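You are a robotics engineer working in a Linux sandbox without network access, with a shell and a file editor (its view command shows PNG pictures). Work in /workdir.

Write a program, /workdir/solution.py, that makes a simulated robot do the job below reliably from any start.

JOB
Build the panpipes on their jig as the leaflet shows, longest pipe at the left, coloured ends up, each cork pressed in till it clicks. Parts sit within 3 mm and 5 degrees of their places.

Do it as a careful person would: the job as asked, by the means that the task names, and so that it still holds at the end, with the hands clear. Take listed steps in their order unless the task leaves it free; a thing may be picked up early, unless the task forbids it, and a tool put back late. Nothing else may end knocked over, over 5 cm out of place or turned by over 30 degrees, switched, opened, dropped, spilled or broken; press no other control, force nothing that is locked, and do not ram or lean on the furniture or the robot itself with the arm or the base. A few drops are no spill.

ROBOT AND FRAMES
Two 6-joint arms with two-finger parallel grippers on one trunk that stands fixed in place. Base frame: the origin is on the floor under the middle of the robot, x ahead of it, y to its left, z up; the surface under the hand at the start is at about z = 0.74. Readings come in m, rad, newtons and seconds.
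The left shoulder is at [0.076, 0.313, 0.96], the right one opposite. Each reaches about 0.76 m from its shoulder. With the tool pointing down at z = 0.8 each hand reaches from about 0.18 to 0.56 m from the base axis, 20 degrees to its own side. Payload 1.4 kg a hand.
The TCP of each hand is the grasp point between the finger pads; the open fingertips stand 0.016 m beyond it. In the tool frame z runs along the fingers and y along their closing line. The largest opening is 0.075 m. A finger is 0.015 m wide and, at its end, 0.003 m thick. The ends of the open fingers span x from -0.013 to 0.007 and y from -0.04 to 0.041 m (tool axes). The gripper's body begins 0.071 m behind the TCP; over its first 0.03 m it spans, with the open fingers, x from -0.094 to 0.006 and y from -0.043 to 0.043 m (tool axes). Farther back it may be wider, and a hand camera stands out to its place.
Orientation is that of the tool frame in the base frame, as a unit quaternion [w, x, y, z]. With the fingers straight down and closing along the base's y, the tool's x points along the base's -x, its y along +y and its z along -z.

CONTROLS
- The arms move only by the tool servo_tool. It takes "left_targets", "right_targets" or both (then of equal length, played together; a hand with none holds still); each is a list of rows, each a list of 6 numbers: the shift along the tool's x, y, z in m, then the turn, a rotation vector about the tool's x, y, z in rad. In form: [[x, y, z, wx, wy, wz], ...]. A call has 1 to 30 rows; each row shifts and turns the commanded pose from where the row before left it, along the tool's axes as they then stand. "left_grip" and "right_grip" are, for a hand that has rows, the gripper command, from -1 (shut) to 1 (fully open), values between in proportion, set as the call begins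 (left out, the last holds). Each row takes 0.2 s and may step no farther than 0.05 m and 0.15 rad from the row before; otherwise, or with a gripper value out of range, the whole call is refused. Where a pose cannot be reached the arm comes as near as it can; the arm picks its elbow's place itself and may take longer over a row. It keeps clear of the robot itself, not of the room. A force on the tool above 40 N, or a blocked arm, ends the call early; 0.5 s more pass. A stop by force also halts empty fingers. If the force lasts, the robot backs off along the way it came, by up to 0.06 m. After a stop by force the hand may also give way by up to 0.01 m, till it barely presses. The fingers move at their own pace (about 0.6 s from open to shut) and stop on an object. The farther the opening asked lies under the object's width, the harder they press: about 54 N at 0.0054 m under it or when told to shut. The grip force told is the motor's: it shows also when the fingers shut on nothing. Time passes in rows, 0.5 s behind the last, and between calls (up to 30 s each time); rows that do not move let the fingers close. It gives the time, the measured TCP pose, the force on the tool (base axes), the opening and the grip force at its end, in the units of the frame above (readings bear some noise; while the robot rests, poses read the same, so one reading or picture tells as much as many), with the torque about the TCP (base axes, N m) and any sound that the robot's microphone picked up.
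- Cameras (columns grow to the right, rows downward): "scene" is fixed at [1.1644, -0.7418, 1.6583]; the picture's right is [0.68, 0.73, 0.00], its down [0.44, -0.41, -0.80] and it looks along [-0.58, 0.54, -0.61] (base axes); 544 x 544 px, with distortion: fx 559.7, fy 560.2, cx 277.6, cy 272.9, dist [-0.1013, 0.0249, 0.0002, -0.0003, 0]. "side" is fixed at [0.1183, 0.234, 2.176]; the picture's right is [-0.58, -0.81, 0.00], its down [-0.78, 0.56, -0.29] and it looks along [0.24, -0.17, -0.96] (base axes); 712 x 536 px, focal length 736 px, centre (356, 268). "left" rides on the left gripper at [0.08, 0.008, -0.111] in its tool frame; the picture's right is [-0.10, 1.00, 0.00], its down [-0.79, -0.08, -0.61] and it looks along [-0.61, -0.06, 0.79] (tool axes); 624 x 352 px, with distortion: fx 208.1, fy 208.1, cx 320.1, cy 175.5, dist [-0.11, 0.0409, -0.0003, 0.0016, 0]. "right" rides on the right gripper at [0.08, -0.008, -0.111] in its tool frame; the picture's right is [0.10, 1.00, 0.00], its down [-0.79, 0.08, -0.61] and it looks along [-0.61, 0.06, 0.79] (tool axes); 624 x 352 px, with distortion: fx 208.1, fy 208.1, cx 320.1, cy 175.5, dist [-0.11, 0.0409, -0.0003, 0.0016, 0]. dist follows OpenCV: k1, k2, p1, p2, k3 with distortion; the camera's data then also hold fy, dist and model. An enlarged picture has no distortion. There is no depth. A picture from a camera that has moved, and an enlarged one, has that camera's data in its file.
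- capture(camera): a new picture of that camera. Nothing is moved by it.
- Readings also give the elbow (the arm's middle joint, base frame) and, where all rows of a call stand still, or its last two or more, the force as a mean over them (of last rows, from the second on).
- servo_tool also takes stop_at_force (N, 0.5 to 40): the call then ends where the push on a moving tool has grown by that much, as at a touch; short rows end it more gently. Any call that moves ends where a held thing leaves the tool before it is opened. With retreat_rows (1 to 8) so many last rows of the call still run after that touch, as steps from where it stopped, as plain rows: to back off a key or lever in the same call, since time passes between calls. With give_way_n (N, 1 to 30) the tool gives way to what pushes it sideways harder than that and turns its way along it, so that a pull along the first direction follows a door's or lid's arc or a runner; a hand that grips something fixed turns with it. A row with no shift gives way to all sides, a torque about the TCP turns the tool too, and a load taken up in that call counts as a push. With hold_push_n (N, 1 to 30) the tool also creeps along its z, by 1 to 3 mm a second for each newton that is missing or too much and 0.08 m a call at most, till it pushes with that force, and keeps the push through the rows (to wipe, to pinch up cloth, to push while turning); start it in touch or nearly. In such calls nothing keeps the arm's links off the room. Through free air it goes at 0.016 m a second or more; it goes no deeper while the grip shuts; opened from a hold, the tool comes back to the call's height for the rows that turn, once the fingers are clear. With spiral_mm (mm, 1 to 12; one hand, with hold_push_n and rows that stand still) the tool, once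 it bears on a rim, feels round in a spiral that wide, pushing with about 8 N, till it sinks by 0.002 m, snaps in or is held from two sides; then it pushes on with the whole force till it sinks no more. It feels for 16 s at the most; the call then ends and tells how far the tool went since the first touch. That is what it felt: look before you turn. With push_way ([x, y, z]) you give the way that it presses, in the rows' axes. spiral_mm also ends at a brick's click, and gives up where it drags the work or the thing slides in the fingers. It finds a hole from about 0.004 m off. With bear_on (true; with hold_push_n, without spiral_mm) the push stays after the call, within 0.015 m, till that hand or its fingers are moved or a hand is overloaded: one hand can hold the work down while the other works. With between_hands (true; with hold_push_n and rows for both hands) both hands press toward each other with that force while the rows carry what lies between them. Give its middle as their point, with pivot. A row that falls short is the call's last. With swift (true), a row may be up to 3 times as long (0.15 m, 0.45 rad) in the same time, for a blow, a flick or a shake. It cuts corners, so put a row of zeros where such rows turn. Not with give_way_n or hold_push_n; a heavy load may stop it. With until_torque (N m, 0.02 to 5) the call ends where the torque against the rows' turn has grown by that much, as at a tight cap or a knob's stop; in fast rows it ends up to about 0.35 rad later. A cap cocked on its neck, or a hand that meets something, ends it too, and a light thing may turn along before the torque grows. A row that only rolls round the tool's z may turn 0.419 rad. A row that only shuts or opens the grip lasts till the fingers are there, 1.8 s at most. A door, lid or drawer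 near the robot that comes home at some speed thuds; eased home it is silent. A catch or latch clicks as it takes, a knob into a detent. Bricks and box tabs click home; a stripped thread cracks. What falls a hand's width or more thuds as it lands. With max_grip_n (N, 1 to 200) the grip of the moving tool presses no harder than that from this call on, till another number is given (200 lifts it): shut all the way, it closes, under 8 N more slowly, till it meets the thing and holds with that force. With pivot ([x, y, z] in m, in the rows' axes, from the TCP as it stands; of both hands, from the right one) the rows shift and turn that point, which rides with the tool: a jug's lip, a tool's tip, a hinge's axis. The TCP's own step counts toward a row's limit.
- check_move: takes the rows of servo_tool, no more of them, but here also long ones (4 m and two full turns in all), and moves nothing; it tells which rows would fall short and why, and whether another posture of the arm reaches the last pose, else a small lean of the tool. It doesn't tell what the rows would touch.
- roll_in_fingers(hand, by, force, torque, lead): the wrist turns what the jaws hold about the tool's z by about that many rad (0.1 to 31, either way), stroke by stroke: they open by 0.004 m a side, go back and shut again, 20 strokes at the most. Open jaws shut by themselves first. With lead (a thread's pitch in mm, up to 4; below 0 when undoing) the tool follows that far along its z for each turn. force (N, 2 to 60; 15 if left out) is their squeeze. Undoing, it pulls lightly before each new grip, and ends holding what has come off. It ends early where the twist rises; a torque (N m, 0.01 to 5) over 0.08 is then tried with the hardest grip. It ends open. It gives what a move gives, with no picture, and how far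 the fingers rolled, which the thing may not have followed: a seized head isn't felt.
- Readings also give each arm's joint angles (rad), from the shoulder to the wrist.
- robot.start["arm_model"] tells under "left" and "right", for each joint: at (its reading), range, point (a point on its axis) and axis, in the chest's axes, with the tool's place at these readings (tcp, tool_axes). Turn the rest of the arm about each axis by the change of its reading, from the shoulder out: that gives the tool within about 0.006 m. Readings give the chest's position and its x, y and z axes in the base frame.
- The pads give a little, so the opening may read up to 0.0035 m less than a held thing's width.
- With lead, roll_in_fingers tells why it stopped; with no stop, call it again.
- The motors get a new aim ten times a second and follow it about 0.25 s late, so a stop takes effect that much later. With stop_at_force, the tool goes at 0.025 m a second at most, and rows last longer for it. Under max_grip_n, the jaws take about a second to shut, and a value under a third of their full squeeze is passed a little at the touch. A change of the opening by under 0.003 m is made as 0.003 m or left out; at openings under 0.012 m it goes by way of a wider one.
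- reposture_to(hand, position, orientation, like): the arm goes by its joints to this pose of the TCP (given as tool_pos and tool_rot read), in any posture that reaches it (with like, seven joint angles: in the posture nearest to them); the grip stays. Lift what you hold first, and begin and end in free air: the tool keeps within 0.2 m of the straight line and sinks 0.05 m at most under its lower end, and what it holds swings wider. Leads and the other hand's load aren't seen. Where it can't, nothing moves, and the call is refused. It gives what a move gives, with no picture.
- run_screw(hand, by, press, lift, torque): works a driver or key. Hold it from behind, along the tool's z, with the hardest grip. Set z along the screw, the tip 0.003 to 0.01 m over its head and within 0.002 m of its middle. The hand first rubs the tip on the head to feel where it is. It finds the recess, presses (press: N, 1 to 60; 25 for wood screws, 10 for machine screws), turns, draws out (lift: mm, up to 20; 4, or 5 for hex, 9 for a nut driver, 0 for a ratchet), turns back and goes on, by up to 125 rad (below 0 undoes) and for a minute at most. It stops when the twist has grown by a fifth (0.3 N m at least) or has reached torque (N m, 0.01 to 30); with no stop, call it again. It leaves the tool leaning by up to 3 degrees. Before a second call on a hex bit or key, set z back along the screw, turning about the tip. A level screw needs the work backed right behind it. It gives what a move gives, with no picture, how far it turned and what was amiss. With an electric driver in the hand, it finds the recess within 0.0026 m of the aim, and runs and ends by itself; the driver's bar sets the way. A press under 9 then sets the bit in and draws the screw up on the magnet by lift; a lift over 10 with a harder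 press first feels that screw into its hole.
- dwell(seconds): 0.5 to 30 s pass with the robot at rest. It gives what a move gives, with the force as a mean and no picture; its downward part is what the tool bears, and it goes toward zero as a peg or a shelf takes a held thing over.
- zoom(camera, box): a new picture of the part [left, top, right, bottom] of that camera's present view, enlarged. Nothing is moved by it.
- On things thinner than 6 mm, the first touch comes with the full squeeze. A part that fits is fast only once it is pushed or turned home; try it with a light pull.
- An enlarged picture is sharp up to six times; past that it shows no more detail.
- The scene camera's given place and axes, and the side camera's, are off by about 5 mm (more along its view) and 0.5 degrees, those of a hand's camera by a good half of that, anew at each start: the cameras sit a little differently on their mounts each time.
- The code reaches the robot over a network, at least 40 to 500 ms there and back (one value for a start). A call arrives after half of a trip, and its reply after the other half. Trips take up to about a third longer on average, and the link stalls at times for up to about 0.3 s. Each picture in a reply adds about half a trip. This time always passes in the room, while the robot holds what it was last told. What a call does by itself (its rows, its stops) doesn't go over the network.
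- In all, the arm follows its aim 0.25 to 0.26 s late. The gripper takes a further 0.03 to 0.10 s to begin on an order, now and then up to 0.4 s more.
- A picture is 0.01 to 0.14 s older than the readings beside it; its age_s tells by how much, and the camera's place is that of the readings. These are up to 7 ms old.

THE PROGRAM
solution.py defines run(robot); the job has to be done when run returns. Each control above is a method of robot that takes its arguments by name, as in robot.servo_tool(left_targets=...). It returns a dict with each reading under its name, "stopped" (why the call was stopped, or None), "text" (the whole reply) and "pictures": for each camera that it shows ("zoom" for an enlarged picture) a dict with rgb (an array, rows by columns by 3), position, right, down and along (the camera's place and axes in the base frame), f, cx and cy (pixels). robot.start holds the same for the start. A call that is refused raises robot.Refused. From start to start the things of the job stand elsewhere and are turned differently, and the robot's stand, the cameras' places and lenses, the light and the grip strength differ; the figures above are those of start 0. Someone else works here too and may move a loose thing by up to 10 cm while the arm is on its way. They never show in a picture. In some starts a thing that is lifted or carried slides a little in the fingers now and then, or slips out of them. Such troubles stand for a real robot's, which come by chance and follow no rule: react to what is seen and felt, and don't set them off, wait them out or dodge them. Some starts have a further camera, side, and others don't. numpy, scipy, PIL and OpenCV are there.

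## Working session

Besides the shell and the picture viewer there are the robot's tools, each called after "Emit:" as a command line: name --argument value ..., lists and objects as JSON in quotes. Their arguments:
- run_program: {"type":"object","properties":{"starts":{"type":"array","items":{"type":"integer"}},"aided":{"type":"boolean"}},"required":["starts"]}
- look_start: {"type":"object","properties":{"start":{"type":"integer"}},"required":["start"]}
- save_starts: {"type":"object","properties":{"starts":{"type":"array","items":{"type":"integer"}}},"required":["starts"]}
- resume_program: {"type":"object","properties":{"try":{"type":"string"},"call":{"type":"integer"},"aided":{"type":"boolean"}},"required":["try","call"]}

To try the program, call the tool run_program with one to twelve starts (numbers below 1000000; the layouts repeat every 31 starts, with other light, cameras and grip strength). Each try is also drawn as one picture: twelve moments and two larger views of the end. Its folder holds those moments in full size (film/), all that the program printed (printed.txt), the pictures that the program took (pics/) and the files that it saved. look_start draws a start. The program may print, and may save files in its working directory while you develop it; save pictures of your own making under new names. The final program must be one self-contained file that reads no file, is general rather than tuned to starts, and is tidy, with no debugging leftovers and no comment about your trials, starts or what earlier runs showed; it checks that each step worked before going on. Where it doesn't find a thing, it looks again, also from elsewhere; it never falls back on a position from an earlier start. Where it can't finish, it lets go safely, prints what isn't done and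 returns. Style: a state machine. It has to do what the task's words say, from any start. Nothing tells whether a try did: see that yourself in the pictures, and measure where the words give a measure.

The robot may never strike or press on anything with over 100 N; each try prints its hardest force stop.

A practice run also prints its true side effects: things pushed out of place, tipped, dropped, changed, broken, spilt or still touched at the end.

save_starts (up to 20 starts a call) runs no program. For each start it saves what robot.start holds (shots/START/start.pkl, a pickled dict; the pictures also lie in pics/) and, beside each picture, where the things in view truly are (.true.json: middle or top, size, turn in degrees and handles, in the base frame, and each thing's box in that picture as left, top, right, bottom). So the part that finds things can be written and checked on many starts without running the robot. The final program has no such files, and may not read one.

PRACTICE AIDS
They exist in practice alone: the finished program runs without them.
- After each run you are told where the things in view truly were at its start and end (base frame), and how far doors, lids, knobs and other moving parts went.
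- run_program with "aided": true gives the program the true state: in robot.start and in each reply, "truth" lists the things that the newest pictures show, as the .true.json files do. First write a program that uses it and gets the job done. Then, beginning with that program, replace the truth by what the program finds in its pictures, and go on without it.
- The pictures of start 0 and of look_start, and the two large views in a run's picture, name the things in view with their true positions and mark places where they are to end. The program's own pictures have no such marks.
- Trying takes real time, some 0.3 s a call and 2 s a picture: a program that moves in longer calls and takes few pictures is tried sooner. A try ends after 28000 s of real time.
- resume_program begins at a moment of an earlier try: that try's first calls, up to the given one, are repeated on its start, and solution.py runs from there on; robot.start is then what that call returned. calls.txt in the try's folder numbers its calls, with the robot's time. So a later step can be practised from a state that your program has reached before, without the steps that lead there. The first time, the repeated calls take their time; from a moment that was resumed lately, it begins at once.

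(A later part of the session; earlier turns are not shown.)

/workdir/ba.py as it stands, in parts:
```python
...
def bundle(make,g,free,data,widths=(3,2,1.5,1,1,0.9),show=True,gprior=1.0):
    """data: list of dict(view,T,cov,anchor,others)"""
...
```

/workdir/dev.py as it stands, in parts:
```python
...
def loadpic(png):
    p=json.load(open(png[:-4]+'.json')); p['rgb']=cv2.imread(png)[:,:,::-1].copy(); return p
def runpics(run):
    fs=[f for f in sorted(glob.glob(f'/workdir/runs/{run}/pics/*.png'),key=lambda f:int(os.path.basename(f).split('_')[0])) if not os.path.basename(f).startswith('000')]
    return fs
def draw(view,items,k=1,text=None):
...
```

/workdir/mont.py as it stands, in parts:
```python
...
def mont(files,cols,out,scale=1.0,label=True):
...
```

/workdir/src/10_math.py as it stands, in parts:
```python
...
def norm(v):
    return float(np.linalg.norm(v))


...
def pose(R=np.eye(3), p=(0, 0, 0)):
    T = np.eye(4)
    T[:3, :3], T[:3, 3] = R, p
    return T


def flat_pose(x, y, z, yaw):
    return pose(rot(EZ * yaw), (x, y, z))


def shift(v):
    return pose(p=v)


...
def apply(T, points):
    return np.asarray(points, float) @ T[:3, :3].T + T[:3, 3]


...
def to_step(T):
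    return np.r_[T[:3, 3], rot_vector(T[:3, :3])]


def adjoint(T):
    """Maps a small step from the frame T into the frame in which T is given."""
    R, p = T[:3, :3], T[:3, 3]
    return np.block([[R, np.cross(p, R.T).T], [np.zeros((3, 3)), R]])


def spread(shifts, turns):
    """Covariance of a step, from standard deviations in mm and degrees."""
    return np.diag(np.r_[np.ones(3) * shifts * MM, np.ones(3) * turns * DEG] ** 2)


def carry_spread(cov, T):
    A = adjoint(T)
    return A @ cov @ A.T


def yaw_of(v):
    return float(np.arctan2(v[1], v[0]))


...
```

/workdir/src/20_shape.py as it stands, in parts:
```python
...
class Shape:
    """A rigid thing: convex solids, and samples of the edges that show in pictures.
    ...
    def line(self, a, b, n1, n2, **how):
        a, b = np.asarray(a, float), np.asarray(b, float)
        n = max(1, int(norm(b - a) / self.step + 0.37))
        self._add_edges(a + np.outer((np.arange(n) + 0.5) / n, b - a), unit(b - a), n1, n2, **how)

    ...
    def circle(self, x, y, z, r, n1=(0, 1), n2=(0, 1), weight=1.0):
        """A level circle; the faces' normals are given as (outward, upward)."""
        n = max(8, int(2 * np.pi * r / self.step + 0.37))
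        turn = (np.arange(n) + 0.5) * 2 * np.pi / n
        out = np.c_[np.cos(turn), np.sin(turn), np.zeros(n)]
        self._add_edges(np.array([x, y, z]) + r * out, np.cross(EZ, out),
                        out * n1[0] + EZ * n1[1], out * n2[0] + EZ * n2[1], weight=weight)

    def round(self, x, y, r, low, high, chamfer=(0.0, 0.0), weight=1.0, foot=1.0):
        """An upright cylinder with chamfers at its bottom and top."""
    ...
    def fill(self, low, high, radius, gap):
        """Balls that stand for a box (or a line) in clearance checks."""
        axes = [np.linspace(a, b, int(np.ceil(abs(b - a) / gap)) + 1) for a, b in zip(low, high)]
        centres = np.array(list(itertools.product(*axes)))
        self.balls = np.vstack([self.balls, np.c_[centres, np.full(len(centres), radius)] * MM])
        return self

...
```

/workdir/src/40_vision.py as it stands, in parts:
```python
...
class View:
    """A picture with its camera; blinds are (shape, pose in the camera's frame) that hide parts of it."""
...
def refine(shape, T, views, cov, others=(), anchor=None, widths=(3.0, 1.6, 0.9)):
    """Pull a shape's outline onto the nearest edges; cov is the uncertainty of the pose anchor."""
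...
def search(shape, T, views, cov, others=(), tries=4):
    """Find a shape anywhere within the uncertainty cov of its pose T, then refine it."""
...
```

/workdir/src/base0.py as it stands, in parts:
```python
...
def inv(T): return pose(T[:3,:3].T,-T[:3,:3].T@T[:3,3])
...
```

View /workdir/v/a.png

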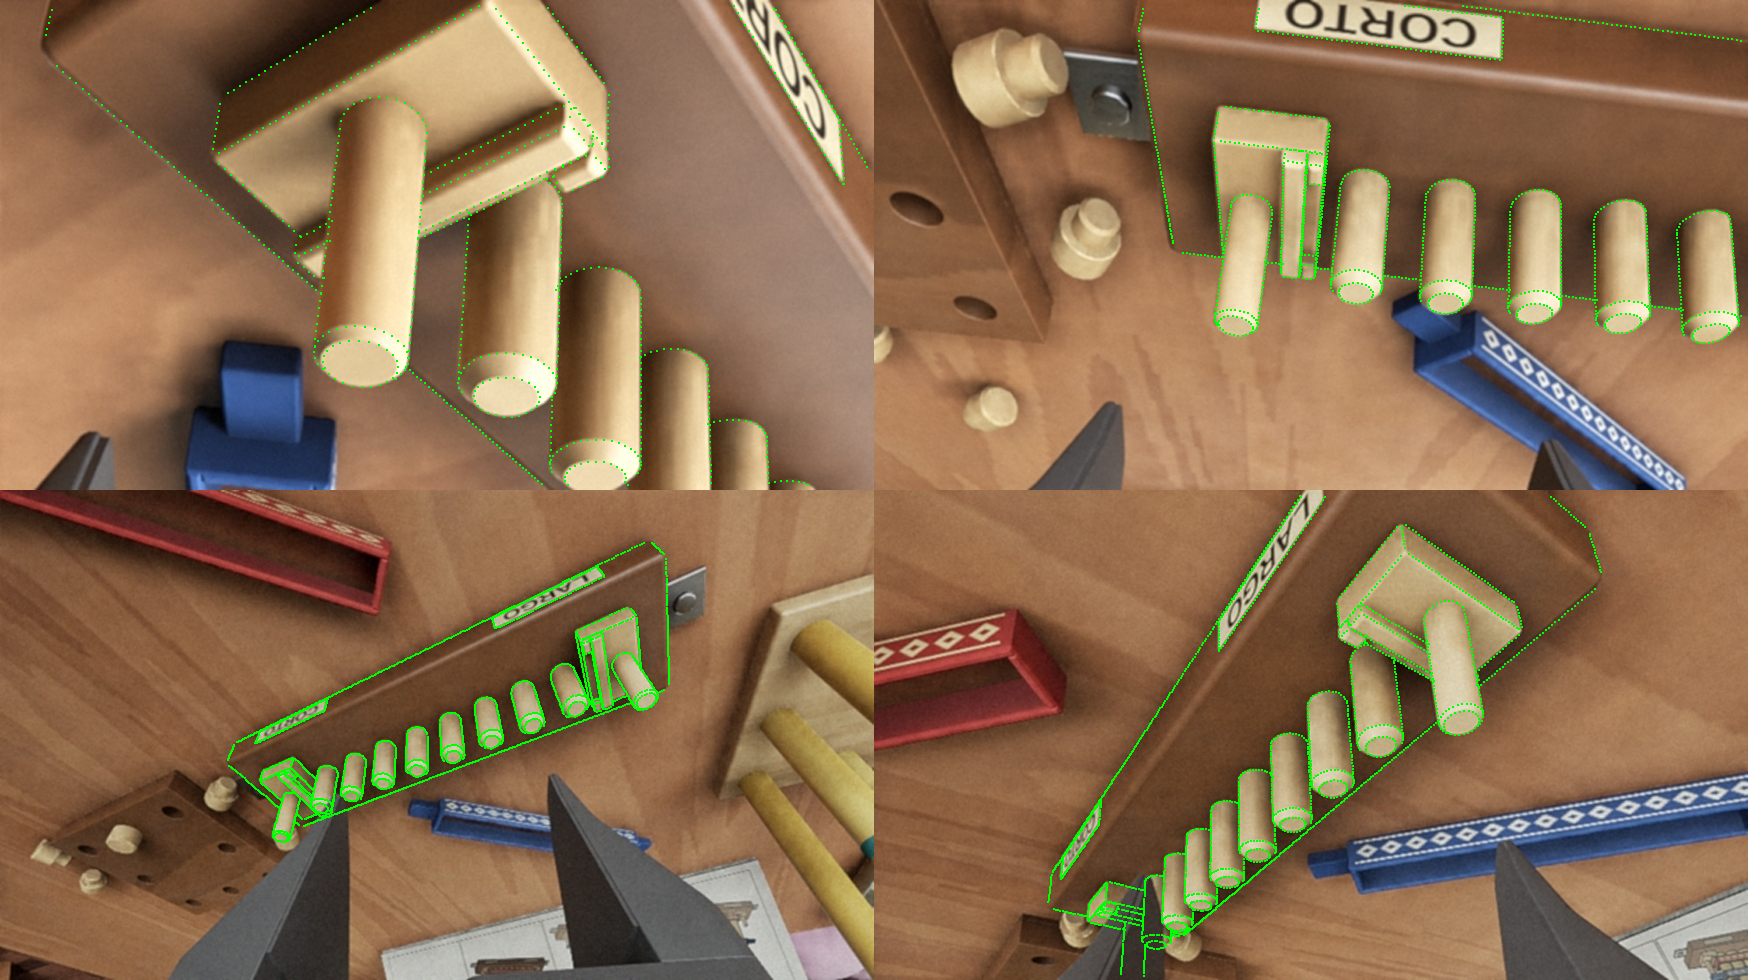

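```bash
cd /workdir; cat > src/30_things.py <<'EOF'


# ---------------------------------------------------------------- the things of the job (mm)

TABLE = 0.74
PITCH = 21.0
JIG_TOP, SEAT_TOP, LIP_TOP, PEG_TOP, POST_TOP = 20.0, 30.0, 33.4, 50.0, 62.0


def peg_offset(k):
    """Where peg k (0 is the leftmost) stands along the jig, in mm."""
    return (3.5 - k) * PITCH


def make_jig():
    s = Shape()
    s.box((-34.7, -124, 0), (34.7, 124, JIG_TOP), 2.5, foot=0.15)
    s.fill((-32, -121, 17), (32, 121, 17), 3, 9)
    for k in range(8):
        s.round(0, peg_offset(k), 6, JIG_TOP, PEG_TOP, (0, 2), foot=0.4)
        s.fill((0, peg_offset(k), 26), (0, peg_offset(k), 46), 6, 7)
    for e in (-1, 1):
        s.box((-20, e * 83.4, JIG_TOP), (20, e * 108, SEAT_TOP), 1)
        s.box((-20, e * 87.5, SEAT_TOP), (20, e * 92.5, LIP_TOP), 0.7, weight=0.3)
        for f in (-1, 1):
            s.box((f * 14, e * 83.5, SEAT_TOP), (f * 20, e * 87.5, LIP_TOP), 0.7, weight=0.3)
        s.round(0, e * 100, 4.95, SEAT_TOP, POST_TOP, (0, 1), foot=0.2)
        s.fill((-17, e * 87, 30), (17, e * 105, 30), 3.5, 7).fill((0, e * 100, 36), (0, e * 100, 58), 5, 6)
        label = [(-35.1, e * y, z) for y, z in ((49.8, 4.1), (100.2, 4.1), (100.2, 15.7), (49.8, 15.7))]
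        for a, b in zip(label, label[1:] + label[:1]):
            s.line(a, b, -EX, -EX, weight=4)
    return s


JIG = make_jig()
EOF
cat > t.py <<'EOF'
from ba import *
data=pickle.load(open('v/d1.pkl','rb'))
for d in data:
    v=View(loadpic(d['f'])); F=search(JIG,d['T'],[v],carry_spread(spread(4,1),inv(d['T'])@d['tool'])) 
    F=refine(JIG,F.pose,[v],d['cov'],widths=(1.5,0.9,0.9))
    d['T']=F.pose; d['share']=F.share; d['cam']=v.pose; d['info']=F.information
pickle.dump(data,open('v/d2.pkl','wb'))
print(np.array([d['share'] for d in data]).round(2))
J0=flat_pose(0.456,0.084,0.74,0)
for d in data[:20]+data[36:56]:
    E=inv(d['tool'])@J0@inv(d['T'])@d['tool']
    print(np.array(d['log']['r'][d['log']['cam']+'_joint angles'])[[0,1,3,4,5,6]].round(2), (to_step(E)/U).round(1), (np.sqrt(np.diag(carry_spread(np.linalg.inv(d['info']),inv(d['tool'])@d['T'])))/U).round(2))
EOF
time python3 t.py
```

```text
[0.72 0.87 0.9  0.9  0.87 0.94 0.91 0.91 0.89 0.82 0.92 0.91 0.91 0.9  0.88 0.88 0.89 0.9  0.93 0.89 0.94 0.89 0.9  0.9  0.92 0.91 0.87 0.87 0.9  0.91 0.89 0.89 0.88 0.91 0.9  0.89 0.79 0.86 0.7
 0.81 0.81 0.86 0.83 0.78 0.84 0.82 0.86 0.86 0.83 0.88 0.85 0.84 0.83 0.75 0.85 0.82 0.79 0.86 0.88 0.87 0.84 0.86 0.84 0.86 0.81 0.89 0.85 0.86 0.77 0.79 0.85 0.84 0.61 0.84 0.83 0.84 0.86 0.85
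 0.87 0.86 0.84 0.82 0.87 0.88 0.87 0.87 0.83 0.86 0.88 0.87 0.9  0.87 0.89 0.89 0.87 0.85 0.89 0.88 0.87 0.9  0.85 0.88 0.84 0.89 0.87 0.9  0.88 0.82 0.91 0.88 0.86 0.92 0.91 0.87 0.92 0.87 0.9
 0.92 0.88 0.85 0.63 0.8  0.9  0.91 0.85 0.92 0.91 0.88 0.87 0.83 0.9  0.91 0.9  0.88 0.85 0.87 0.88 0.9  0.91 0.87 0.9  0.9  0.88 0.88 0.89 0.9  0.87 0.89 0.88 0.9  0.87 0.87 0.87 0.87 0.91 0.86
 0.87 0.92 0.8  0.89 0.87 0.92 0.93 0.92 0.92 0.91 0.93 0.91 0.93 0.93 0.9  0.93 0.89]
[ 0.94  0.78  0.86  1.39  2.04 -0.06] [ 5.9  1.7 -2.2  1.9 -0.1 -0.1] [0.86 0.92 0.88 0.25 0.27 0.08]
[ 0.94  0.8   1.11  0.91  1.9  -0.28] [ 3.3 -0.6 -0.1  1.   1.4 -0.1] [0.45 0.55 0.44 0.24 0.21 0.06]
[ 0.18  0.8   1.26  0.75  0.52 -1.77] [ 2.2  4.9  8.1 -1.3  1.5  1.7] [0.52 0.46 0.48 0.11 0.09 0.18]
[0.7  0.59 1.57 0.44 1.4  0.77] [ 5.  -3.5  4.6  2.3  0.1  0.6] [0.56 0.39 0.22 0.15 0.25 0.14]
[ 0.85  0.67  1.23  0.91  1.79 -0.92] [ 1.  -1.1 -2.5 -1.   2.4 -0. ] [0.4  0.6  0.64 0.21 0.18 0.07]
[ 0.56  0.6   1.36  0.72  1.32 -0.94] [ 3.3  2.2  2.2 -0.5  2.3  0.8] [0.28 0.45 0.6  0.18 0.13 0.1 ]
[ 0.75  0.69  1.34  0.75  1.32 -0.96] [ 2.3  2.2  1.8 -0.4  2.3  0.6] [0.21 0.35 0.43 0.17 0.14 0.09]
[ 0.89  0.98  0.83  1.02  1.79 -0.81] [-0.   0.9 -0.7 -0.7  2.3 -0.2] [0.34 0.46 0.4  0.22 0.18 0.07]
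[ 0.41  0.41  1.91  0.41  0.99 -0.1 ] [ 5.6 -0.1  5.4  1.5  1.5  1. ] [0.51 0.34 0.57 0.14 0.18 0.16]
[0.6  0.72 1.4  0.66 1.34 1.42] [ 2.8 -4.6  4.8  1.5 -1.7  0.5] [0.42 0.44 0.26 0.21 0.2  0.11]
[ 0.38  0.1   2.28 -0.05  1.12 -0.87] [ 3.9  4.8  5.4 -0.3  1.8  1.1] [0.29 0.43 0.61 0.13 0.1  0.11]
[ 0.56  0.21  1.96  0.36  1.25 -1.24] [ 2.2  3.1  2.5 -1.1  1.9  0.9] [0.33 0.55 0.61 0.17 0.12 0.11]
[ 0.59  1.15  0.53  1.28  1.3  -0.68] [4.6 1.4 1.8 0.1 2.3 0.8] [0.2  0.3  0.48 0.19 0.14 0.08]
[ 0.97  0.94  0.86  1.11  1.87 -0.24] [ 2.8  1.   0.3  1.1  1.4 -0.3] [0.47 0.55 0.43 0.23 0.22 0.06]
[ 0.87  0.19  2.12  0.28  1.55 -0.62] [4.1 1.7 1.9 0.4 1.9 0.2] [0.41 0.58 0.68 0.21 0.15 0.11]
[ 0.58  0.41  1.87  0.42  1.16 -0.51] [5.1 1.  3.2 1.  1.8 0.8] [0.34 0.31 0.49 0.16 0.12 0.12]
[0.75 0.98 0.74 1.17 1.66 1.38] [ 3.6 -4.3  3.9  1.6 -1.6  0.1] [0.47 0.41 0.23 0.18 0.22 0.06]
[1.08 1.04 0.78 1.04 2.25 1.36] [ 4.4 -1.9  0.2  1.  -1.6 -0.7] [0.5  0.38 0.42 0.17 0.25 0.07]
[ 0.9   0.2   2.33 -0.19  1.75 -0.4 ] [ 4.7  2.4  1.8  0.7  1.5 -0.1] [0.42 0.47 0.59 0.19 0.18 0.11]
[ 0.57  0.75  1.27  0.78  1.12 -0.43] [4.6 1.3 3.9 1.  1.8 0.9] [0.26 0.29 0.34 0.15 0.13 0.1 ]
[ 0.6   0.71  1.25  1.    1.81 -0.06] [ 5.6  3.3  3.1 -0.5  0.6 -0.4] [0.46 0.39 0.28 0.19 0.23 0.06]
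[0.32 0.4  1.49 1.12 1.4  0.65] [-0.   7.2  2.5 -1.   0.3 -0.4] [0.79 0.72 0.44 0.2  0.24 0.1 ]
[0.62 0.9  0.89 1.26 1.75 1.49] [-2.5  9.3  3.  -0.6 -0.4 -0.1] [0.42 0.4  0.53 0.2  0.21 0.06]
[ 0.4   0.19  2.25  0.1   1.47 -1.18] [ 2.3 -4.1  1.8  0.6  0.3 -0.3] [0.21 0.33 0.5  0.19 0.14 0.09]
[ 0.22 -0.    2.55 -0.17  1.08 -0.37] [ 4.   2.4 -0.3 -0.1  0.5 -0.5] [0.46 0.33 0.38 0.13 0.19 0.15]
[0.58 0.74 0.99 1.42 1.44 0.21] [ 3.2  4.9  3.7 -0.8  0.5 -0.5] [0.74 0.6  0.51 0.18 0.24 0.11]
[0.52 0.48 1.5  1.06 1.68 1.28] [-1.4  8.1  3.6 -0.9 -0.4 -0.2] [0.6  0.56 0.35 0.21 0.22 0.08]
[ 0.54  0.25  1.61  0.96  1.61 -1.27] [ 0.9 -4.3 -0.8  0.8  1.1 -0.5] [0.66 0.78 0.69 0.21 0.21 0.07]
[ 0.52  0.23  1.69  1.    1.56 -1.09] [ 1.4 -6.6  0.2 -0.2  1.  -0.2] [0.54 0.75 0.71 0.22 0.2  0.06]
[ 0.67  0.27  1.87  0.7   1.82 -1.18] [ 1.  -5.7  1.1  0.1  0.9 -0.1] [0.43 0.65 0.57 0.23 0.2  0.06]
[0.78 0.5  1.45 1.23 2.11 0.95] [-0.6  6.2  4.4 -0.9  0.5 -0.2] [0.9  0.57 0.36 0.17 0.26 0.14]
[ 0.5   0.48  1.58  0.77  1.67 -0.06] [ 5.2  3.2  2.7 -0.1  0.6 -0.2] [0.51 0.39 0.33 0.18 0.24 0.06]
[0.76 0.28 1.89 0.78 1.94 1.41] [-3.2  8.9  3.3 -0.9 -0.2 -0.1] [0.74 0.61 0.44 0.22 0.27 0.11]
[0.63 0.31 1.92 0.59 2.01 0.58] [ 2.4  5.2  2.5 -0.8  0.3 -0. ] [0.61 0.37 0.34 0.16 0.28 0.09]
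[ 0.18  0.16  1.83  0.84  1.22 -0.2 ] [ 3.9  4.4  1.2 -0.2  0.6 -0.6] [0.75 0.59 0.62 0.16 0.22 0.12]
[ 0.25  0.82  0.92  1.45  1.16 -1.29] [ 3.8  1.8 -1.   2.   0.8 -1.7] [0.34 0.54 0.8  0.19 0.17 0.1 ]
[ 0.54 -0.02  2.55 -0.13  1.49 -0.39] [ 5.6  2.   0.9 -0.2  0.6 -0.3] [0.5  0.41 0.4  0.18 0.21 0.13]
[0.44 0.32 1.78 0.82 1.69 0.04] [ 3.   4.2  3.5  0.1  0.8 -0.1] [0.71 0.48 0.68 0.19 0.31 0.09]
[ 0.49  0.22  1.84  0.79  1.6  -0.65] [ 5.7 -0.6  1.9 -0.   0.7 -0.5] [0.51 0.63 0.7  0.22 0.21 0.07]
[ 0.36  0.74  1.15  1.3   1.34 -0.24] [ 3.9  2.   2.8 -0.9  0.2 -0.4] [0.52 0.5  0.51 0.2  0.22 0.1 ]
real	0m35.527s
user	1m9.768s
sys	0m0.652s
```

```bash
cd /workdir; cat > src/25_arm.py <<'EOF'


# ---------------------------------------------------------------- the arms' geometry

HANDS = ("left", "right")
SIDE = {"left": 1, "right": -1}
UPPER_ARM, FOREARM, WRIST_LINK, SHOULDER_STEP = 0.264, np.array([0.245, 0, 0.06]), 0.074, 0.02
WRIST_TO_TCP = np.array([0.044, 0, 0.1663])
TOOL_AHEAD = np.array([[0, 0, 1.0], [0, 1, 0], [-1, 0, 0]])
TOOL_DOWN = np.diag([-1.0, 1, -1])
JOINT_LOW = np.array([-1.7, -0.9, 0.30, -1.535, -1.535, -2.059])
JOINT_HIGH = np.array([1.7, 2.059, 2.85, 1.535, 1.535, 2.059])
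JOINT_AXES = np.array([EZ, EY, EY, EY, EZ, EX])


def arm_base(hand):
    return np.array([0.06, 0.3 * SIDE[hand], 0.96])


def link_poses(hand, q):
    """The frames of the six joints and of the tool; q is in this file's own signs."""
    offsets = (arm_base(hand), EX * SHOULDER_STEP, EZ * UPPER_ARM, FOREARM, EX * WRIST_LINK, np.zeros(3))
    T, frames = np.eye(4), []
    for offset, axis, angle in zip(offsets, JOINT_AXES, q - np.array([0, 0, np.pi / 2, 0, 0, 0])):
        T = T @ pose(rot(axis * angle), offset)
        frames.append(T)
    return frames + [T @ pose(TOOL_AHEAD, TOOL_AHEAD @ WRIST_TO_TCP)]


def joint_angles(hand, T):
    """Joint angles for tool poses (..., 4, 4), and how far (rad) each lies inside the joints' ranges."""
    R = T[..., :3, :3]
    wrist = T[..., :3, 3] - R @ WRIST_TO_TCP - arm_base(hand)
    swing = np.arctan2(wrist[..., 1], wrist[..., 0])
    M = R @ TOOL_AHEAD.T
    c, s = np.cos(swing)[..., None], np.sin(swing)[..., None]
    out, across = c * M[..., 0, :] + s * M[..., 1, :], c * M[..., 1, :] - s * M[..., 0, :]
    pitch = np.arctan2(-M[..., 2, 0], out[..., 0])
    r = np.hypot(wrist[..., 0], wrist[..., 1]) - SHOULDER_STEP - WRIST_LINK * np.cos(pitch)
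    z = wrist[..., 2] + WRIST_LINK * np.sin(pitch)
    forearm = norm(FOREARM)
    cosine = (r * r + z * z - UPPER_ARM ** 2 - forearm ** 2) / (2 * UPPER_ARM * forearm)
    bend = np.arccos(np.clip(cosine, -1, 1))
    shoulder = np.arctan2(r, z) - np.arctan2(forearm * np.sin(bend), UPPER_ARM + forearm * np.cos(bend))
    elbow = bend + np.arctan2(FOREARM[2], FOREARM[0])
    q = np.stack([swing, shoulder, elbow, pitch - shoulder - elbow + np.pi / 2,
                  np.arcsin(np.clip(across[..., 0], -1, 1)), np.arctan2(-across[..., 2], across[..., 1])], -1)
    room = np.minimum(q - JOINT_LOW, JOINT_HIGH - q) * [1, 1, 0.6, 1, 1, 1]
    return q, room.min(-1) - 5 * np.maximum(cosine - 1, 0)


def tool_rotation(heading, tilt=0.0, lean=0.0):
    """Fingers down, the camera looking along heading; tilt swings the fingers that way, lean sideways."""
    return rot(EZ * heading) @ rot(EX * lean) @ rot(-EY * tilt) @ TOOL_DOWN
EOF
cat > kinfit.py <<'EOF'
from ba import *
data=pickle.load(open('v/d2.pkl','rb'))
J0=flat_pose(0.456,0.084,0.74,0)
def feats(h,q,dq):
    fr=link_poses(h,q); tool=fr[-1]; cols={}
    masses=[(1,[0,0,0.13],1.4),(2,[0.12,0,0.05],1.0),(3,[0.07,0,0.04],0.45),(4,[0.03,0,0],0.4),(5,[0.08,0,0],0.75)]
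    for j in range(6):
        A=adjoint(inv(tool)@fr[j]); ax=A[:,3:]@JOINT_AXES[j]
        cols[f'off{j}']=(ax,1.5*DEG)
        tq=sum(np.cross(apply(fr[i],c)-fr[j][:3,3],[0,0,-9.81*m]) for i,c,m in masses if i>=j)
        tl=fr[j][:3,:3].T@tq; tau=tl@JOINT_AXES[j]
        if j>0: cols[f'grav{j}']=(ax*tau,0.3*DEG if j<3 else 1*DEG)
        if j>0: cols[f'gsgn{j}']=(ax*np.tanh(tau/0.05),0.3*DEG)
        cols[f'gain{j}']=(ax*q[j],0.5*DEG)
        cols[f'sin{j}']=(ax*np.sin(2*q[j]),0.2*DEG); cols[f'cos{j}']=(ax*np.cos(2*q[j]),0.2*DEG)
        cols[f'back{j}']=(ax*np.sign(dq[j]),0.3*DEG)
        for k in range(6): cols[f'geo{j}_{k}']=(A[:,k],1*MM if k<3 else 0.3*DEG)
        cols[f'flex{j}']=(A[:,3:]@(tl-tau*JOINT_AXES[j]),0.2*DEG)
    for k in range(6): cols[f'eye{k}']=(adjoint(shift([0.08,0,-0.111]))[:,k],4*MM if k<3 else 1*DEG)
    A=adjoint(inv(tool)@J0)
    for k,sd in ((0,5*MM),(1,5*MM),(2,1*MM),(5,0.5*DEG)): cols[f'jig{k}']=(A[:,k],sd)
    return cols
def go(groups,show=False):
  out=[]
  for run in ('007_start31','007_start0','007_start62'):
    for h in HANDS:
        D=[d for d in data if d['run']==run and d['log']['cam']==h]
        if len(D)<20: continue
        prev=None; rows=[]
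        for d in D:
            q=joint_angles(h,d['tool'])[0]; dq=q-prev if prev is not None else 0*q; prev=q
            if d['share']<0.75: continue
            c={k:v for k,v in feats(h,q,dq).items() if k.rstrip('0123456789_') in groups}
            e=to_step(inv(d['tool'])@J0@inv(d['T'])@d['tool'])
            C=carry_spread(np.linalg.inv(d['info']),inv(d['tool'])@d['T'])*0.3+spread(0.3,0.07)
            rows.append((np.array([v[0] for v in c.values()]).T,e,np.linalg.inv(C),d))
        sd=np.array([v[1] for v in c.values()]); H=np.diag(sd**-2.)+sum(A.T@W@A for A,e,W,d in rows); b=sum(A.T@W@e for A,e,W,d in rows)
        x=np.linalg.solve(H,b)
        # leave-one-out residuals, at the jig
        res=np.array([adjoint(inv(d['T']@shift([0,0,0.04]))@d['tool'])@(e-A@np.linalg.solve(H-A.T@W@A,b-A.T@W@e)) for A,e,W,d in rows])/U
        print('  ',run,h,len(rows),'LOO rms',np.sqrt((res**2).mean(0)).round(2))
        if show: print('     ',' '.join(f'{k}={xx/(MM if (k[:3] in("eye","jig","geo") and int(k[-1])<3) else DEG):.2f}' for k,xx in zip(c,x) if k[:3]!='geo'))
for g,sh in ((['off','eye','jig'],1),(['off','eye','jig','grav'],0),(['off','eye','jig','back'],0),(['off','eye','jig','gain'],0),(['off','eye','jig','geo'],0),(['off','eye','jig','grav','back'],1),(['off','eye','jig','grav','back','gsgn','flex'],1),(['off','eye','jig','grav','back','gsgn','flex','gain','sin','cos','geo'],0)):
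    print(g); go(g,sh)
EOF
python3 kinfit.py
```

```text
['off', 'eye', 'jig']
   007_start31 left 34 LOO rms [0.8  0.98 1.01 0.29 0.7  0.17]
      off0=0.28 off1=0.12 off2=-0.12 off3=0.83 off4=0.20 off5=-0.06 eye0=-2.52 eye1=0.63 eye2=0.96 eye3=-0.10 eye4=-0.02 eye5=-0.11 jig0=-2.33 jig1=2.09 jig2=-2.38 jig5=-0.03
   007_start31 right 35 LOO rms [0.75 1.03 0.73 0.17 0.31 0.14]
      off0=0.50 off1=0.18 off2=-0.04 off3=1.38 off4=-1.80 off5=0.28 eye0=1.79 eye1=-1.23 eye2=0.13 eye3=-0.14 eye4=-0.13 eye5=0.29 jig0=1.07 jig1=4.27 jig2=-0.63 jig5=-0.17
   007_start0 right 35 LOO rms [1.58 1.44 1.55 0.25 0.41 0.16]
      off0=0.55 off1=0.69 off2=-0.72 off3=1.65 off4=-1.87 off5=0.48 eye0=-4.22 eye1=-1.70 eye2=-0.53 eye3=-0.07 eye4=-0.07 eye5=0.44 jig0=0.30 jig1=3.04 jig2=0.48 jig5=-0.13
   007_start62 right 35 LOO rms [1.   1.27 0.88 0.2  0.47 0.17]
      off0=0.53 off1=0.27 off2=-0.33 off3=1.42 off4=-2.01 off5=0.51 eye0=-1.26 eye1=-0.28 eye2=-1.78 eye3=-0.01 eye4=-0.01 eye5=0.26 jig0=-0.08 jig1=3.51 jig2=-0.62 jig5=-0.19
['off', 'eye', 'jig', 'grav']
   007_start31 left 34 LOO rms [0.66 0.96 1.   0.29 0.69 0.19]
   007_start31 right 35 LOO rms [0.76 0.99 0.73 0.18 0.28 0.14]
   007_start0 right 35 LOO rms [1.6  1.45 1.71 0.26 0.43 0.16]
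   007_start62 right 35 LOO rms [0.98 1.28 0.98 0.21 0.46 0.17]
['off', 'eye', 'jig', 'back']
   007_start31 left 34 LOO rms [0.68 0.7  1.03 0.29 0.71 0.13]
   007_start31 right 35 LOO rms [0.73 0.98 0.66 0.2  0.28 0.14]
   007_start0 right 35 LOO rms [1.6  1.41 1.62 0.26 0.4  0.15]
   007_start62 right 35 LOO rms [0.98 1.18 0.94 0.21 0.47 0.16]
['off', 'eye', 'jig', 'gain']
   007_start31 left 34 LOO rms [0.81 0.94 1.02 0.29 0.69 0.18]
   007_start31 right 35 LOO rms [0.78 1.01 0.74 0.18 0.29 0.13]
   007_start0 right 35 LOO rms [1.64 1.47 1.68 0.25 0.41 0.15]
   007_start62 right 35 LOO rms [1.   1.28 1.01 0.22 0.46 0.16]
['off', 'eye', 'jig', 'geo']
   007_start31 left 34 LOO rms [0.75 0.98 0.86 0.27 0.68 0.17]
   007_start31 right 35 LOO rms [0.77 1.02 0.74 0.17 0.33 0.14]
   007_start0 right 35 LOO rms [1.6  1.45 1.65 0.24 0.44 0.16]
   007_start62 right 35 LOO rms [0.98 1.28 0.94 0.18 0.49 0.15]
['off', 'eye', 'jig', 'grav', 'back']
   007_start31 left 34 LOO rms [0.58 0.72 1.06 0.28 0.71 0.14]
      off0=0.24 back0=-0.10 off1=-0.84 grav1=0.07 back1=-0.00 off2=-0.37 grav2=0.06 back2=0.01 off3=1.07 grav3=0.19 back3=-0.01 off4=0.24 grav4=0.52 back4=-0.06 off5=-0.08 grav5=0.00 back5=-0.04 eye0=-2.33 eye1=0.75 eye2=1.29 eye3=-0.09 eye4=-0.14 eye5=-0.14 jig0=-1.03 jig1=1.45 jig2=-3.79 jig5=-0.04
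   007_start31 right 35 LOO rms [0.74 0.93 0.67 0.19 0.26 0.13]
      off0=0.49 back0=-0.07 off1=-0.48 grav1=0.04 back1=-0.03 off2=0.09 grav2=-0.02 back2=0.01 off3=1.44 grav3=0.26 back3=0.02 off4=-1.77 grav4=0.52 back4=-0.07 off5=0.25 grav5=-0.00 back5=-0.04 eye0=1.98 eye1=-1.34 eye2=0.78 eye3=-0.15 eye4=-0.22 eye5=0.29 jig0=1.51 jig1=4.74 jig2=-1.52 jig5=-0.17
   007_start0 right 35 LOO rms [1.64 1.42 1.78 0.27 0.42 0.14]
      off0=0.55 back0=-0.03 off1=-0.36 grav1=0.06 back1=-0.01 off2=1.10 grav2=-0.33 back2=0.02 off3=1.76 grav3=0.54 back3=0.05 off4=-1.86 grav4=0.24 back4=-0.02 off5=0.47 grav5=-0.00 back5=-0.05 eye0=-4.14 eye1=-1.79 eye2=-0.39 eye3=-0.07 eye4=-0.10 eye5=0.45 jig0=0.99 jig1=3.70 jig2=-2.48 jig5=-0.13
   007_start62 right 35 LOO rms [0.97 1.18 1.05 0.22 0.46 0.15]
      off0=0.56 back0=-0.07 off1=-0.38 grav1=0.04 back1=-0.00 off2=0.37 grav2=-0.15 back2=0.01 off3=1.51 grav3=0.44 back3=0.00 off4=-2.01 grav4=0.40 back4=-0.04 off5=0.53 grav5=-0.00 back5=-0.03 eye0=-1.16 eye1=-0.36 eye2=-1.39 eye3=0.01 eye4=-0.08 eye5=0.28 jig0=0.29 jig1=3.65 jig2=-2.44 jig5=-0.17
['off', 'eye', 'jig', 'grav', 'back', 'gsgn', 'flex']
   007_start31 left 34 LOO rms [0.63 0.74 1.05 0.28 0.72 0.15]
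      off0=0.25 back0=-0.10 flex0=-0.10 off1=-0.82 grav1=0.17 gsgn1=-0.03 back1=-0.01 flex1=-0.13 off2=0.00 grav2=0.01 gsgn2=0.00 back2=0.01 flex2=0.29 off3=0.88 grav3=0.20 gsgn3=0.13 back3=-0.01 flex3=0.02 off4=0.24 grav4=0.39 gsgn4=0.01 back4=-0.06 flex4=-0.04 off5=-0.06 grav5=-0.00 gsgn5=-0.00 back5=-0.04 flex5=-0.02 eye0=-2.31 eye1=0.78 eye2=1.86 eye3=-0.09 eye4=-0.15 eye5=-0.13 jig0=-0.93 jig1=1.31 jig2=-3.40 jig5=-0.03
   007_start31 right 35 LOO rms [0.77 0.93 0.68 0.18 0.26 0.13]
      off0=0.50 back0=-0.07 flex0=-0.16 off1=-0.31 grav1=0.19 gsgn1=-0.01 back1=-0.03 flex1=-0.11 off2=0.11 grav2=-0.02 gsgn2=0.00 back2=0.01 flex2=-0.10 off3=1.33 grav3=0.24 gsgn3=0.05 back3=0.01 flex3=-0.00 off4=-1.78 grav4=0.65 gsgn4=0.05 back4=-0.08 flex4=-0.01 off5=0.26 grav5=-0.00 gsgn5=-0.00 back5=-0.04 flex5=0.01 eye0=1.91 eye1=-1.35 eye2=0.69 eye3=-0.17 eye4=-0.20 eye5=0.30 jig0=1.41 jig1=4.57 jig2=-1.89 jig5=-0.17
   007_start0 right 35 LOO rms [1.67 1.42 1.78 0.26 0.42 0.14]
      off0=0.57 back0=-0.04 flex0=-0.19 off1=-0.18 grav1=0.25 gsgn1=-0.01 back1=-0.01 flex1=-0.03 off2=1.08 grav2=-0.34 gsgn2=0.04 back2=0.02 flex2=0.03 off3=1.60 grav3=0.64 gsgn3=0.06 back3=0.05 flex3=-0.01 off4=-1.88 grav4=0.36 gsgn4=0.04 back4=-0.03 flex4=-0.18 off5=0.48 grav5=-0.00 gsgn5=-0.00 back5=-0.05 flex5=-0.14 eye0=-4.24 eye1=-1.79 eye2=-0.34 eye3=-0.08 eye4=-0.07 eye5=0.45 jig0=0.88 jig1=3.47 jig2=-2.78 jig5=-0.12
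   007_start62 right 35 LOO rms [1.02 1.16 1.03 0.21 0.46 0.15]
      off0=0.58 back0=-0.08 flex0=-0.14 off1=-0.29 grav1=0.18 gsgn1=-0.01 back1=-0.00 flex1=-0.17 off2=0.46 grav2=-0.17 gsgn2=0.02 back2=0.01 flex2=0.09 off3=1.39 grav3=0.50 gsgn3=0.06 back3=0.00 flex3=-0.11 off4=-2.02 grav4=0.41 gsgn4=0.09 back4=-0.06 flex4=-0.13 off5=0.54 grav5=-0.00 gsgn5=-0.00 back5=-0.02 flex5=-0.10 eye0=-1.26 eye1=-0.36 eye2=-1.36 eye3=-0.01 eye4=-0.05 eye5=0.29 jig0=0.25 jig1=3.51 jig2=-2.80 jig5=-0.16
['off', 'eye', 'jig', 'grav', 'back', 'gsgn', 'flex', 'gain', 'sin', 'cos', 'geo']
   007_start31 left 34 LOO rms [0.55 0.69 0.85 0.26 0.73 0.14]
   007_start31 right 35 LOO rms [0.78 0.88 0.72 0.19 0.28 0.15]
   007_start0 right 35 LOO rms [1.81 1.42 1.75 0.3  0.43 0.15]
   007_start62 right 35 LOO rms [1.11 1.12 1.01 0.21 0.46 0.13]
```

```bash
cd /workdir; sed -e '/^for g,sh in/,$d' -e "s/        if show: print.*/        print(np.percentile(np.abs(res),[50,80],axis=0).round(2)); [print('   ',os.path.basename(r[3]['f']),round(r[3]['share'],2),round(r[3]['log']['pic']['age_s'],2),x.round(1),(np.sqrt(np.diag(np.linalg.inv(r[3]['info'])))\/U).round(2)) for r,x in zip(rows,res) if np.abs(x[3:]).max()>0.8 or np.abs(x[:3]).max()>2.5]/" kinfit.py > t.py; echo "go(['off','eye','jig','grav','back'])" >> t.py; python3 t.py
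```

```text
   007_start31 left 34 LOO rms [0.58 0.72 1.06 0.28 0.71 0.14]
[[0.43 0.38 0.57 0.18 0.26 0.09]
 [0.75 0.92 1.55 0.37 0.74 0.19]]
    142_zoom.png 0.84 0.03 [0.7 1.2 2.4 0.4 1.9 0.1] [0.21 0.58 0.6  0.17 0.21 0.07]
    151_zoom.png 0.82 0.05 [ 0.7 -0.3  0.6  0.2 -0.9  0.1] [0.18 0.22 0.38 0.18 0.25 0.08]
    153_zoom.png 0.79 0.03 [ 0.5  0.9  2.   0.1 -1.6  0.3] [0.12 0.36 0.31 0.13 0.19 0.06]
    171_zoom.png 0.81 0.05 [-0.3  1.1  2.1  0.5  2.1  0.1] [0.21 0.36 0.49 0.19 0.22 0.09]
    180_zoom.png 0.77 0.02 [-0.4 -0.7 -0.9 -0.2  1.3 -0.1] [0.14 0.16 0.37 0.2  0.24 0.05]
   007_start31 right 35 LOO rms [0.74 0.93 0.67 0.19 0.26 0.13]
[[0.51 0.7  0.39 0.09 0.18 0.09]
 [0.99 1.15 0.68 0.22 0.31 0.16]]
   007_start0 right 35 LOO rms [1.64 1.42 1.78 0.27 0.42 0.14]
[[0.74 0.8  0.61 0.14 0.18 0.08]
 [1.31 1.33 1.43 0.24 0.36 0.2 ]]
    015_zoom.png 0.86 0.02 [ 0.5 -0.9  1.9 -0.6  1.1 -0.2] [0.12 0.31 0.48 0.19 0.21 0.06]
    033_zoom.png 0.87 0.02 [-8.1 -6.  -7.9 -1.   1.5 -0. ] [0.12 0.34 0.3  0.13 0.19 0.05]
    057_zoom.png 0.87 0.02 [-0.8  0.  -3.  -0.1 -0.1  0.2] [0.39 0.41 0.38 0.13 0.25 0.11]
    062_zoom.png 0.89 0.05 [ 0.7 -0.6 -3.5  0.   0.1  0.1] [0.24 0.36 0.41 0.13 0.22 0.08]
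    081_zoom.png 0.87 0.03 [ 1.  -0.   1.3 -0.2  1.  -0. ] [0.12 0.15 0.33 0.18 0.22 0.06]
   007_start62 right 35 LOO rms [0.97 1.18 1.05 0.22 0.46 0.15]
[[0.69 0.69 0.35 0.11 0.23 0.09]
 [1.06 1.25 0.87 0.24 0.48 0.19]]
    010_zoom.png 0.9 0.04 [ 0.4  1.9  2.8  0.6  0.  -0.2] [0.28 0.51 0.22 0.08 0.19 0.08]
    015_zoom.png 0.85 0.03 [ 0.6  0.2 -0.2 -0.1 -1.2 -0. ] [0.14 0.3  0.48 0.19 0.22 0.06]
    022_zoom.png 0.88 0.04 [-0.3  1.6  0.7 -0.1  0.9 -0.1] [0.11 0.19 0.37 0.19 0.23 0.06]
    034_zoom.png 0.9 0.04 [-3.3 -4.3 -3.9 -0.8  0.7 -0.2] [0.12 0.35 0.32 0.14 0.2  0.05]
    087_zoom.png 0.87 0.05 [ 1.  -0.2  0.2 -0.3  1.2 -0.2] [0.12 0.14 0.33 0.18 0.22 0.06]
```

```bash
cd /workdir; cat > objm.py <<'EOF'
def band(g,step=2.5,tabs=False):
    s=Shape(step); L,W,H,t,r=g['L'],g['W'],g['H'],g['t'],g['r']
    for e in (-1,1):
        s.box((e*(W-t),-L,0),(e*W,L,H),r)
        s.box((-W+t,e*(L-t),0),(W-t,e*L,H),r)
        if tabs: s.box((-g['tw'],e*L,g['t0']),(g['tw'],e*g['tl'],g['t1']),r)
    return s
B0=dict(L=87,W=13.5,H=16,t=3,r=0.7,tw=7,t0=5,t1=11,tl=107)
def strap(g,step=2.5): return band(g,step,True)
def cork(g,step=1.5):
    s=Shape(step); s.round(0,0,g['R'],0,g['H'],(g['c0'],g['c1'])); s.round(0,0,g['r'],-g['h'],0,(g['c2'],0)); return s
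C0=dict(R=9,H=13,c0=0.8,c1=0.8,r=6,h=9,c2=0.8)
PL={(52,52):138,(52,0):172,(52,-52):154,(0,52):117,(0,-52):105,(-52,52):73,(-52,0):90,(-52,-52):81}
def stand(g,step=3):
    s=Shape(step); s.box((-g['a'],-g['a'],0),(g['a'],g['a'],g['h']),g['br'])
    for (x,y),L in PL.items():
        L=g[f'L{L}']+12
        s.round(x,y,g['R'],g['h'],L,foot=0.3); s.circle(x,y,L,g['r'])
        for z in (g['z0'],g['z1']): s.circle(x,y,L-z,g['R'],(1,0),(1,0),weight=2)
    return s
S0=dict(a=65,h=12,br=2,R=9,r=6.3,z0=4,z1=11,**{f'L{L}':L for L in PL.values()})
def block(g,step=2.5):
    s=Shape(step); s.box((-g['a'],-g['a'],0),(g['a'],g['a'],g['h']),0.3)
    for x,y in PL:
        if (x,y)!=(-52,0): s.circle(x/52*47,y/52*47,g['h'],g['r'],weight=4)
    return s
K0=dict(a=65,h=18,r=6.5)
EOF
cat > t.py <<'EOF'
from ba import *
exec(open('objm.py').read())
J0=flat_pose(0.456,0.084,0.74,0)
P3='runs/003_start0/pics/%03d_zoom.png'; P6='runs/006_start0/pics/%03d_zoom.png'
def job(make,g,free,T,files,sp,widths=(3,2,1.5,1.2,1,1),minshare=0.4):
    data=[]
    for f in files:
        v=View(loadpic(f)); cov=carry_spread(spread(6,0.5),inv(T)@v.pose)+sp if '003_start' in f else spread(7,2.5)+sp
        F=search(make(g),T,[v],cov)
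        if F.share>minshare and F.seen>30: data.append(dict(view=v,T=F.pose,anchor=T,cov=cov))
        print((round(F.share,2),int(F.seen)),end=' ')
    g=bundle(make,g,free,data,widths=widths,show=False); print([round(d['fit'].share,2) for d in data])
    return g,data
ims=[]
R7=runpics('007_start31')[4:]
g,d=job(strap,B0,['H','W','t','tw','t0','t1','tl'],flat_pose(0.598,0.108,0.74,-41*DEG),[P3%7,P3%12]+[P6%i for i in (5,8,15,18,38,42)]+R7[4:8],spread(1,0.5)); ims+=[draw(x['view'],[(strap(g,1.5),x['T'])]) for x in d[:2]]
g,d=job(band,B0,['H','W','t'],flat_pose(0.327,0.029,0.74,-43*DEG),[P3%8,P3%13]+[P6%i for i in (65,68)],spread(1,0.5))
g,d=job(stand,S0,[k for k in S0 if k!='br'],flat_pose(0.5605,0.317,0.74,-8*DEG),[P3%6,P3%10]+[P6%i for i in (18,38)],spread(1,0.5)); ims+=[draw(x['view'],[(stand(g,1.5),x['T'])]) for x in d[:2]]
g,d=job(block,K0,list(K0),flat_pose(0.49,-0.16,0.74,0),[P3%5,P3%11]+[P6%i for i in (22,38)],spread(1,0.5)); ims+=[draw(x['view'],[(block(g,1.5),x['T'])]) for x in d[1:2]]
# corks
data=[]
for f,p,yaw in ((P6%25,(0.439,-0.252,0.749),9),(P6%29,(0.45,-0.077,0.749),116),(P6%15,(0.45,-0.077,0.749),116),(P6%15,(0.504,-0.071,0.749),151),(P6%22,(0.439,-0.252,0.749),9)):
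    v=View(loadpic(f)); best=None
    for y in range(0,360,45):
        T=pose(rot(EZ*(y*DEG))@rot(EY*np.pi/2),p); cov=carry_spread(spread([8,8,2],[3,3,20]),pose(T[:3,:3].T))
        F=search(cork(C0),T,[v],cov)
        if best is None or F.share>best[0].share: best=(F,T,cov)
    F,T,cov=best; print(F.share,yaw,yaw_of(F.pose[:3,2])/DEG,F.pose[:3,3]); data.append(dict(view=v,T=F.pose,anchor=T,cov=cov))
g=bundle(cork,C0,['H','h','r','c1','c2'],data,widths=(5,4,3,2,1.5,1),show=False); ims+=[draw(x['view'],[(cork(g,0.7),x['T'])]) for x in data[:1]]
mont(ims,3,'v/a.png')
EOF
time python3 t.py
```

```text
(0.83, 332) (0.71, 345) (0.8, 341) (0.82, 261) (0.71, 267) (0.82, 337) (0.59, 341) (0.81, 282) (0.87, 375) (0.73, 318) (0.83, 342) (0.87, 352) dict(L=87.00,W=12.00,H=16.92,t=0.54,r=0.70,tw=6.51,t0=6.51,t1=8.70,tl=107.13)
[0.78, 0.86, 0.86, 0.79, 0.74, 0.9, 0.63, 0.81, 0.86, 0.84, 0.84, 0.88]
(0.8, 285) (0.85, 306) (0.94, 302) (0.87, 302) dict(L=87.00,W=13.17,H=14.21,t=3.16,r=0.70,tw=7.00,t0=5.00,t1=11.00,tl=107.00)
[0.97, 0.85, 0.96, 0.88]
(0.86, 649) (0.86, 870) (0.76, 676) (0.91, 212) dict(a=66.09,h=10.63,br=2.00,R=8.89,r=6.42,z0=4.83,z1=12.79,L138=138.51,L172=172.57,L154=154.53,L117=117.77,L105=105.59,L73=73.61,L90=90.64,L81=81.63)
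[0.87, 0.92, 0.79, 0.93]
(0.97, 347) (0.97, 355) (0.93, 357) (0.76, 348) dict(a=64.98,h=18.16,r=6.64)
[0.97, 0.97, 0.91, 0.77]
0.7954087954493598 9 -171.0151434386265 [ 0.442 -0.245  0.747]
0.7692257445265132 116 -64.23366537491944 [ 0.446 -0.07   0.748]
0.8120520777719296 116 -62.798712316437054 [ 0.447 -0.067  0.745]
0.8132380240600587 151 -27.110840282060487 [ 0.501 -0.061  0.744]
0.8449555130545602 9 -169.90159364516128 [ 0.439 -0.244  0.742]
dict(R=9.00,H=12.39,c0=0.80,c1=0.05,r=5.91,h=8.37,c2=0.15)
real	0m14.544s
user	0m22.347s
sys	0m0.395s
```

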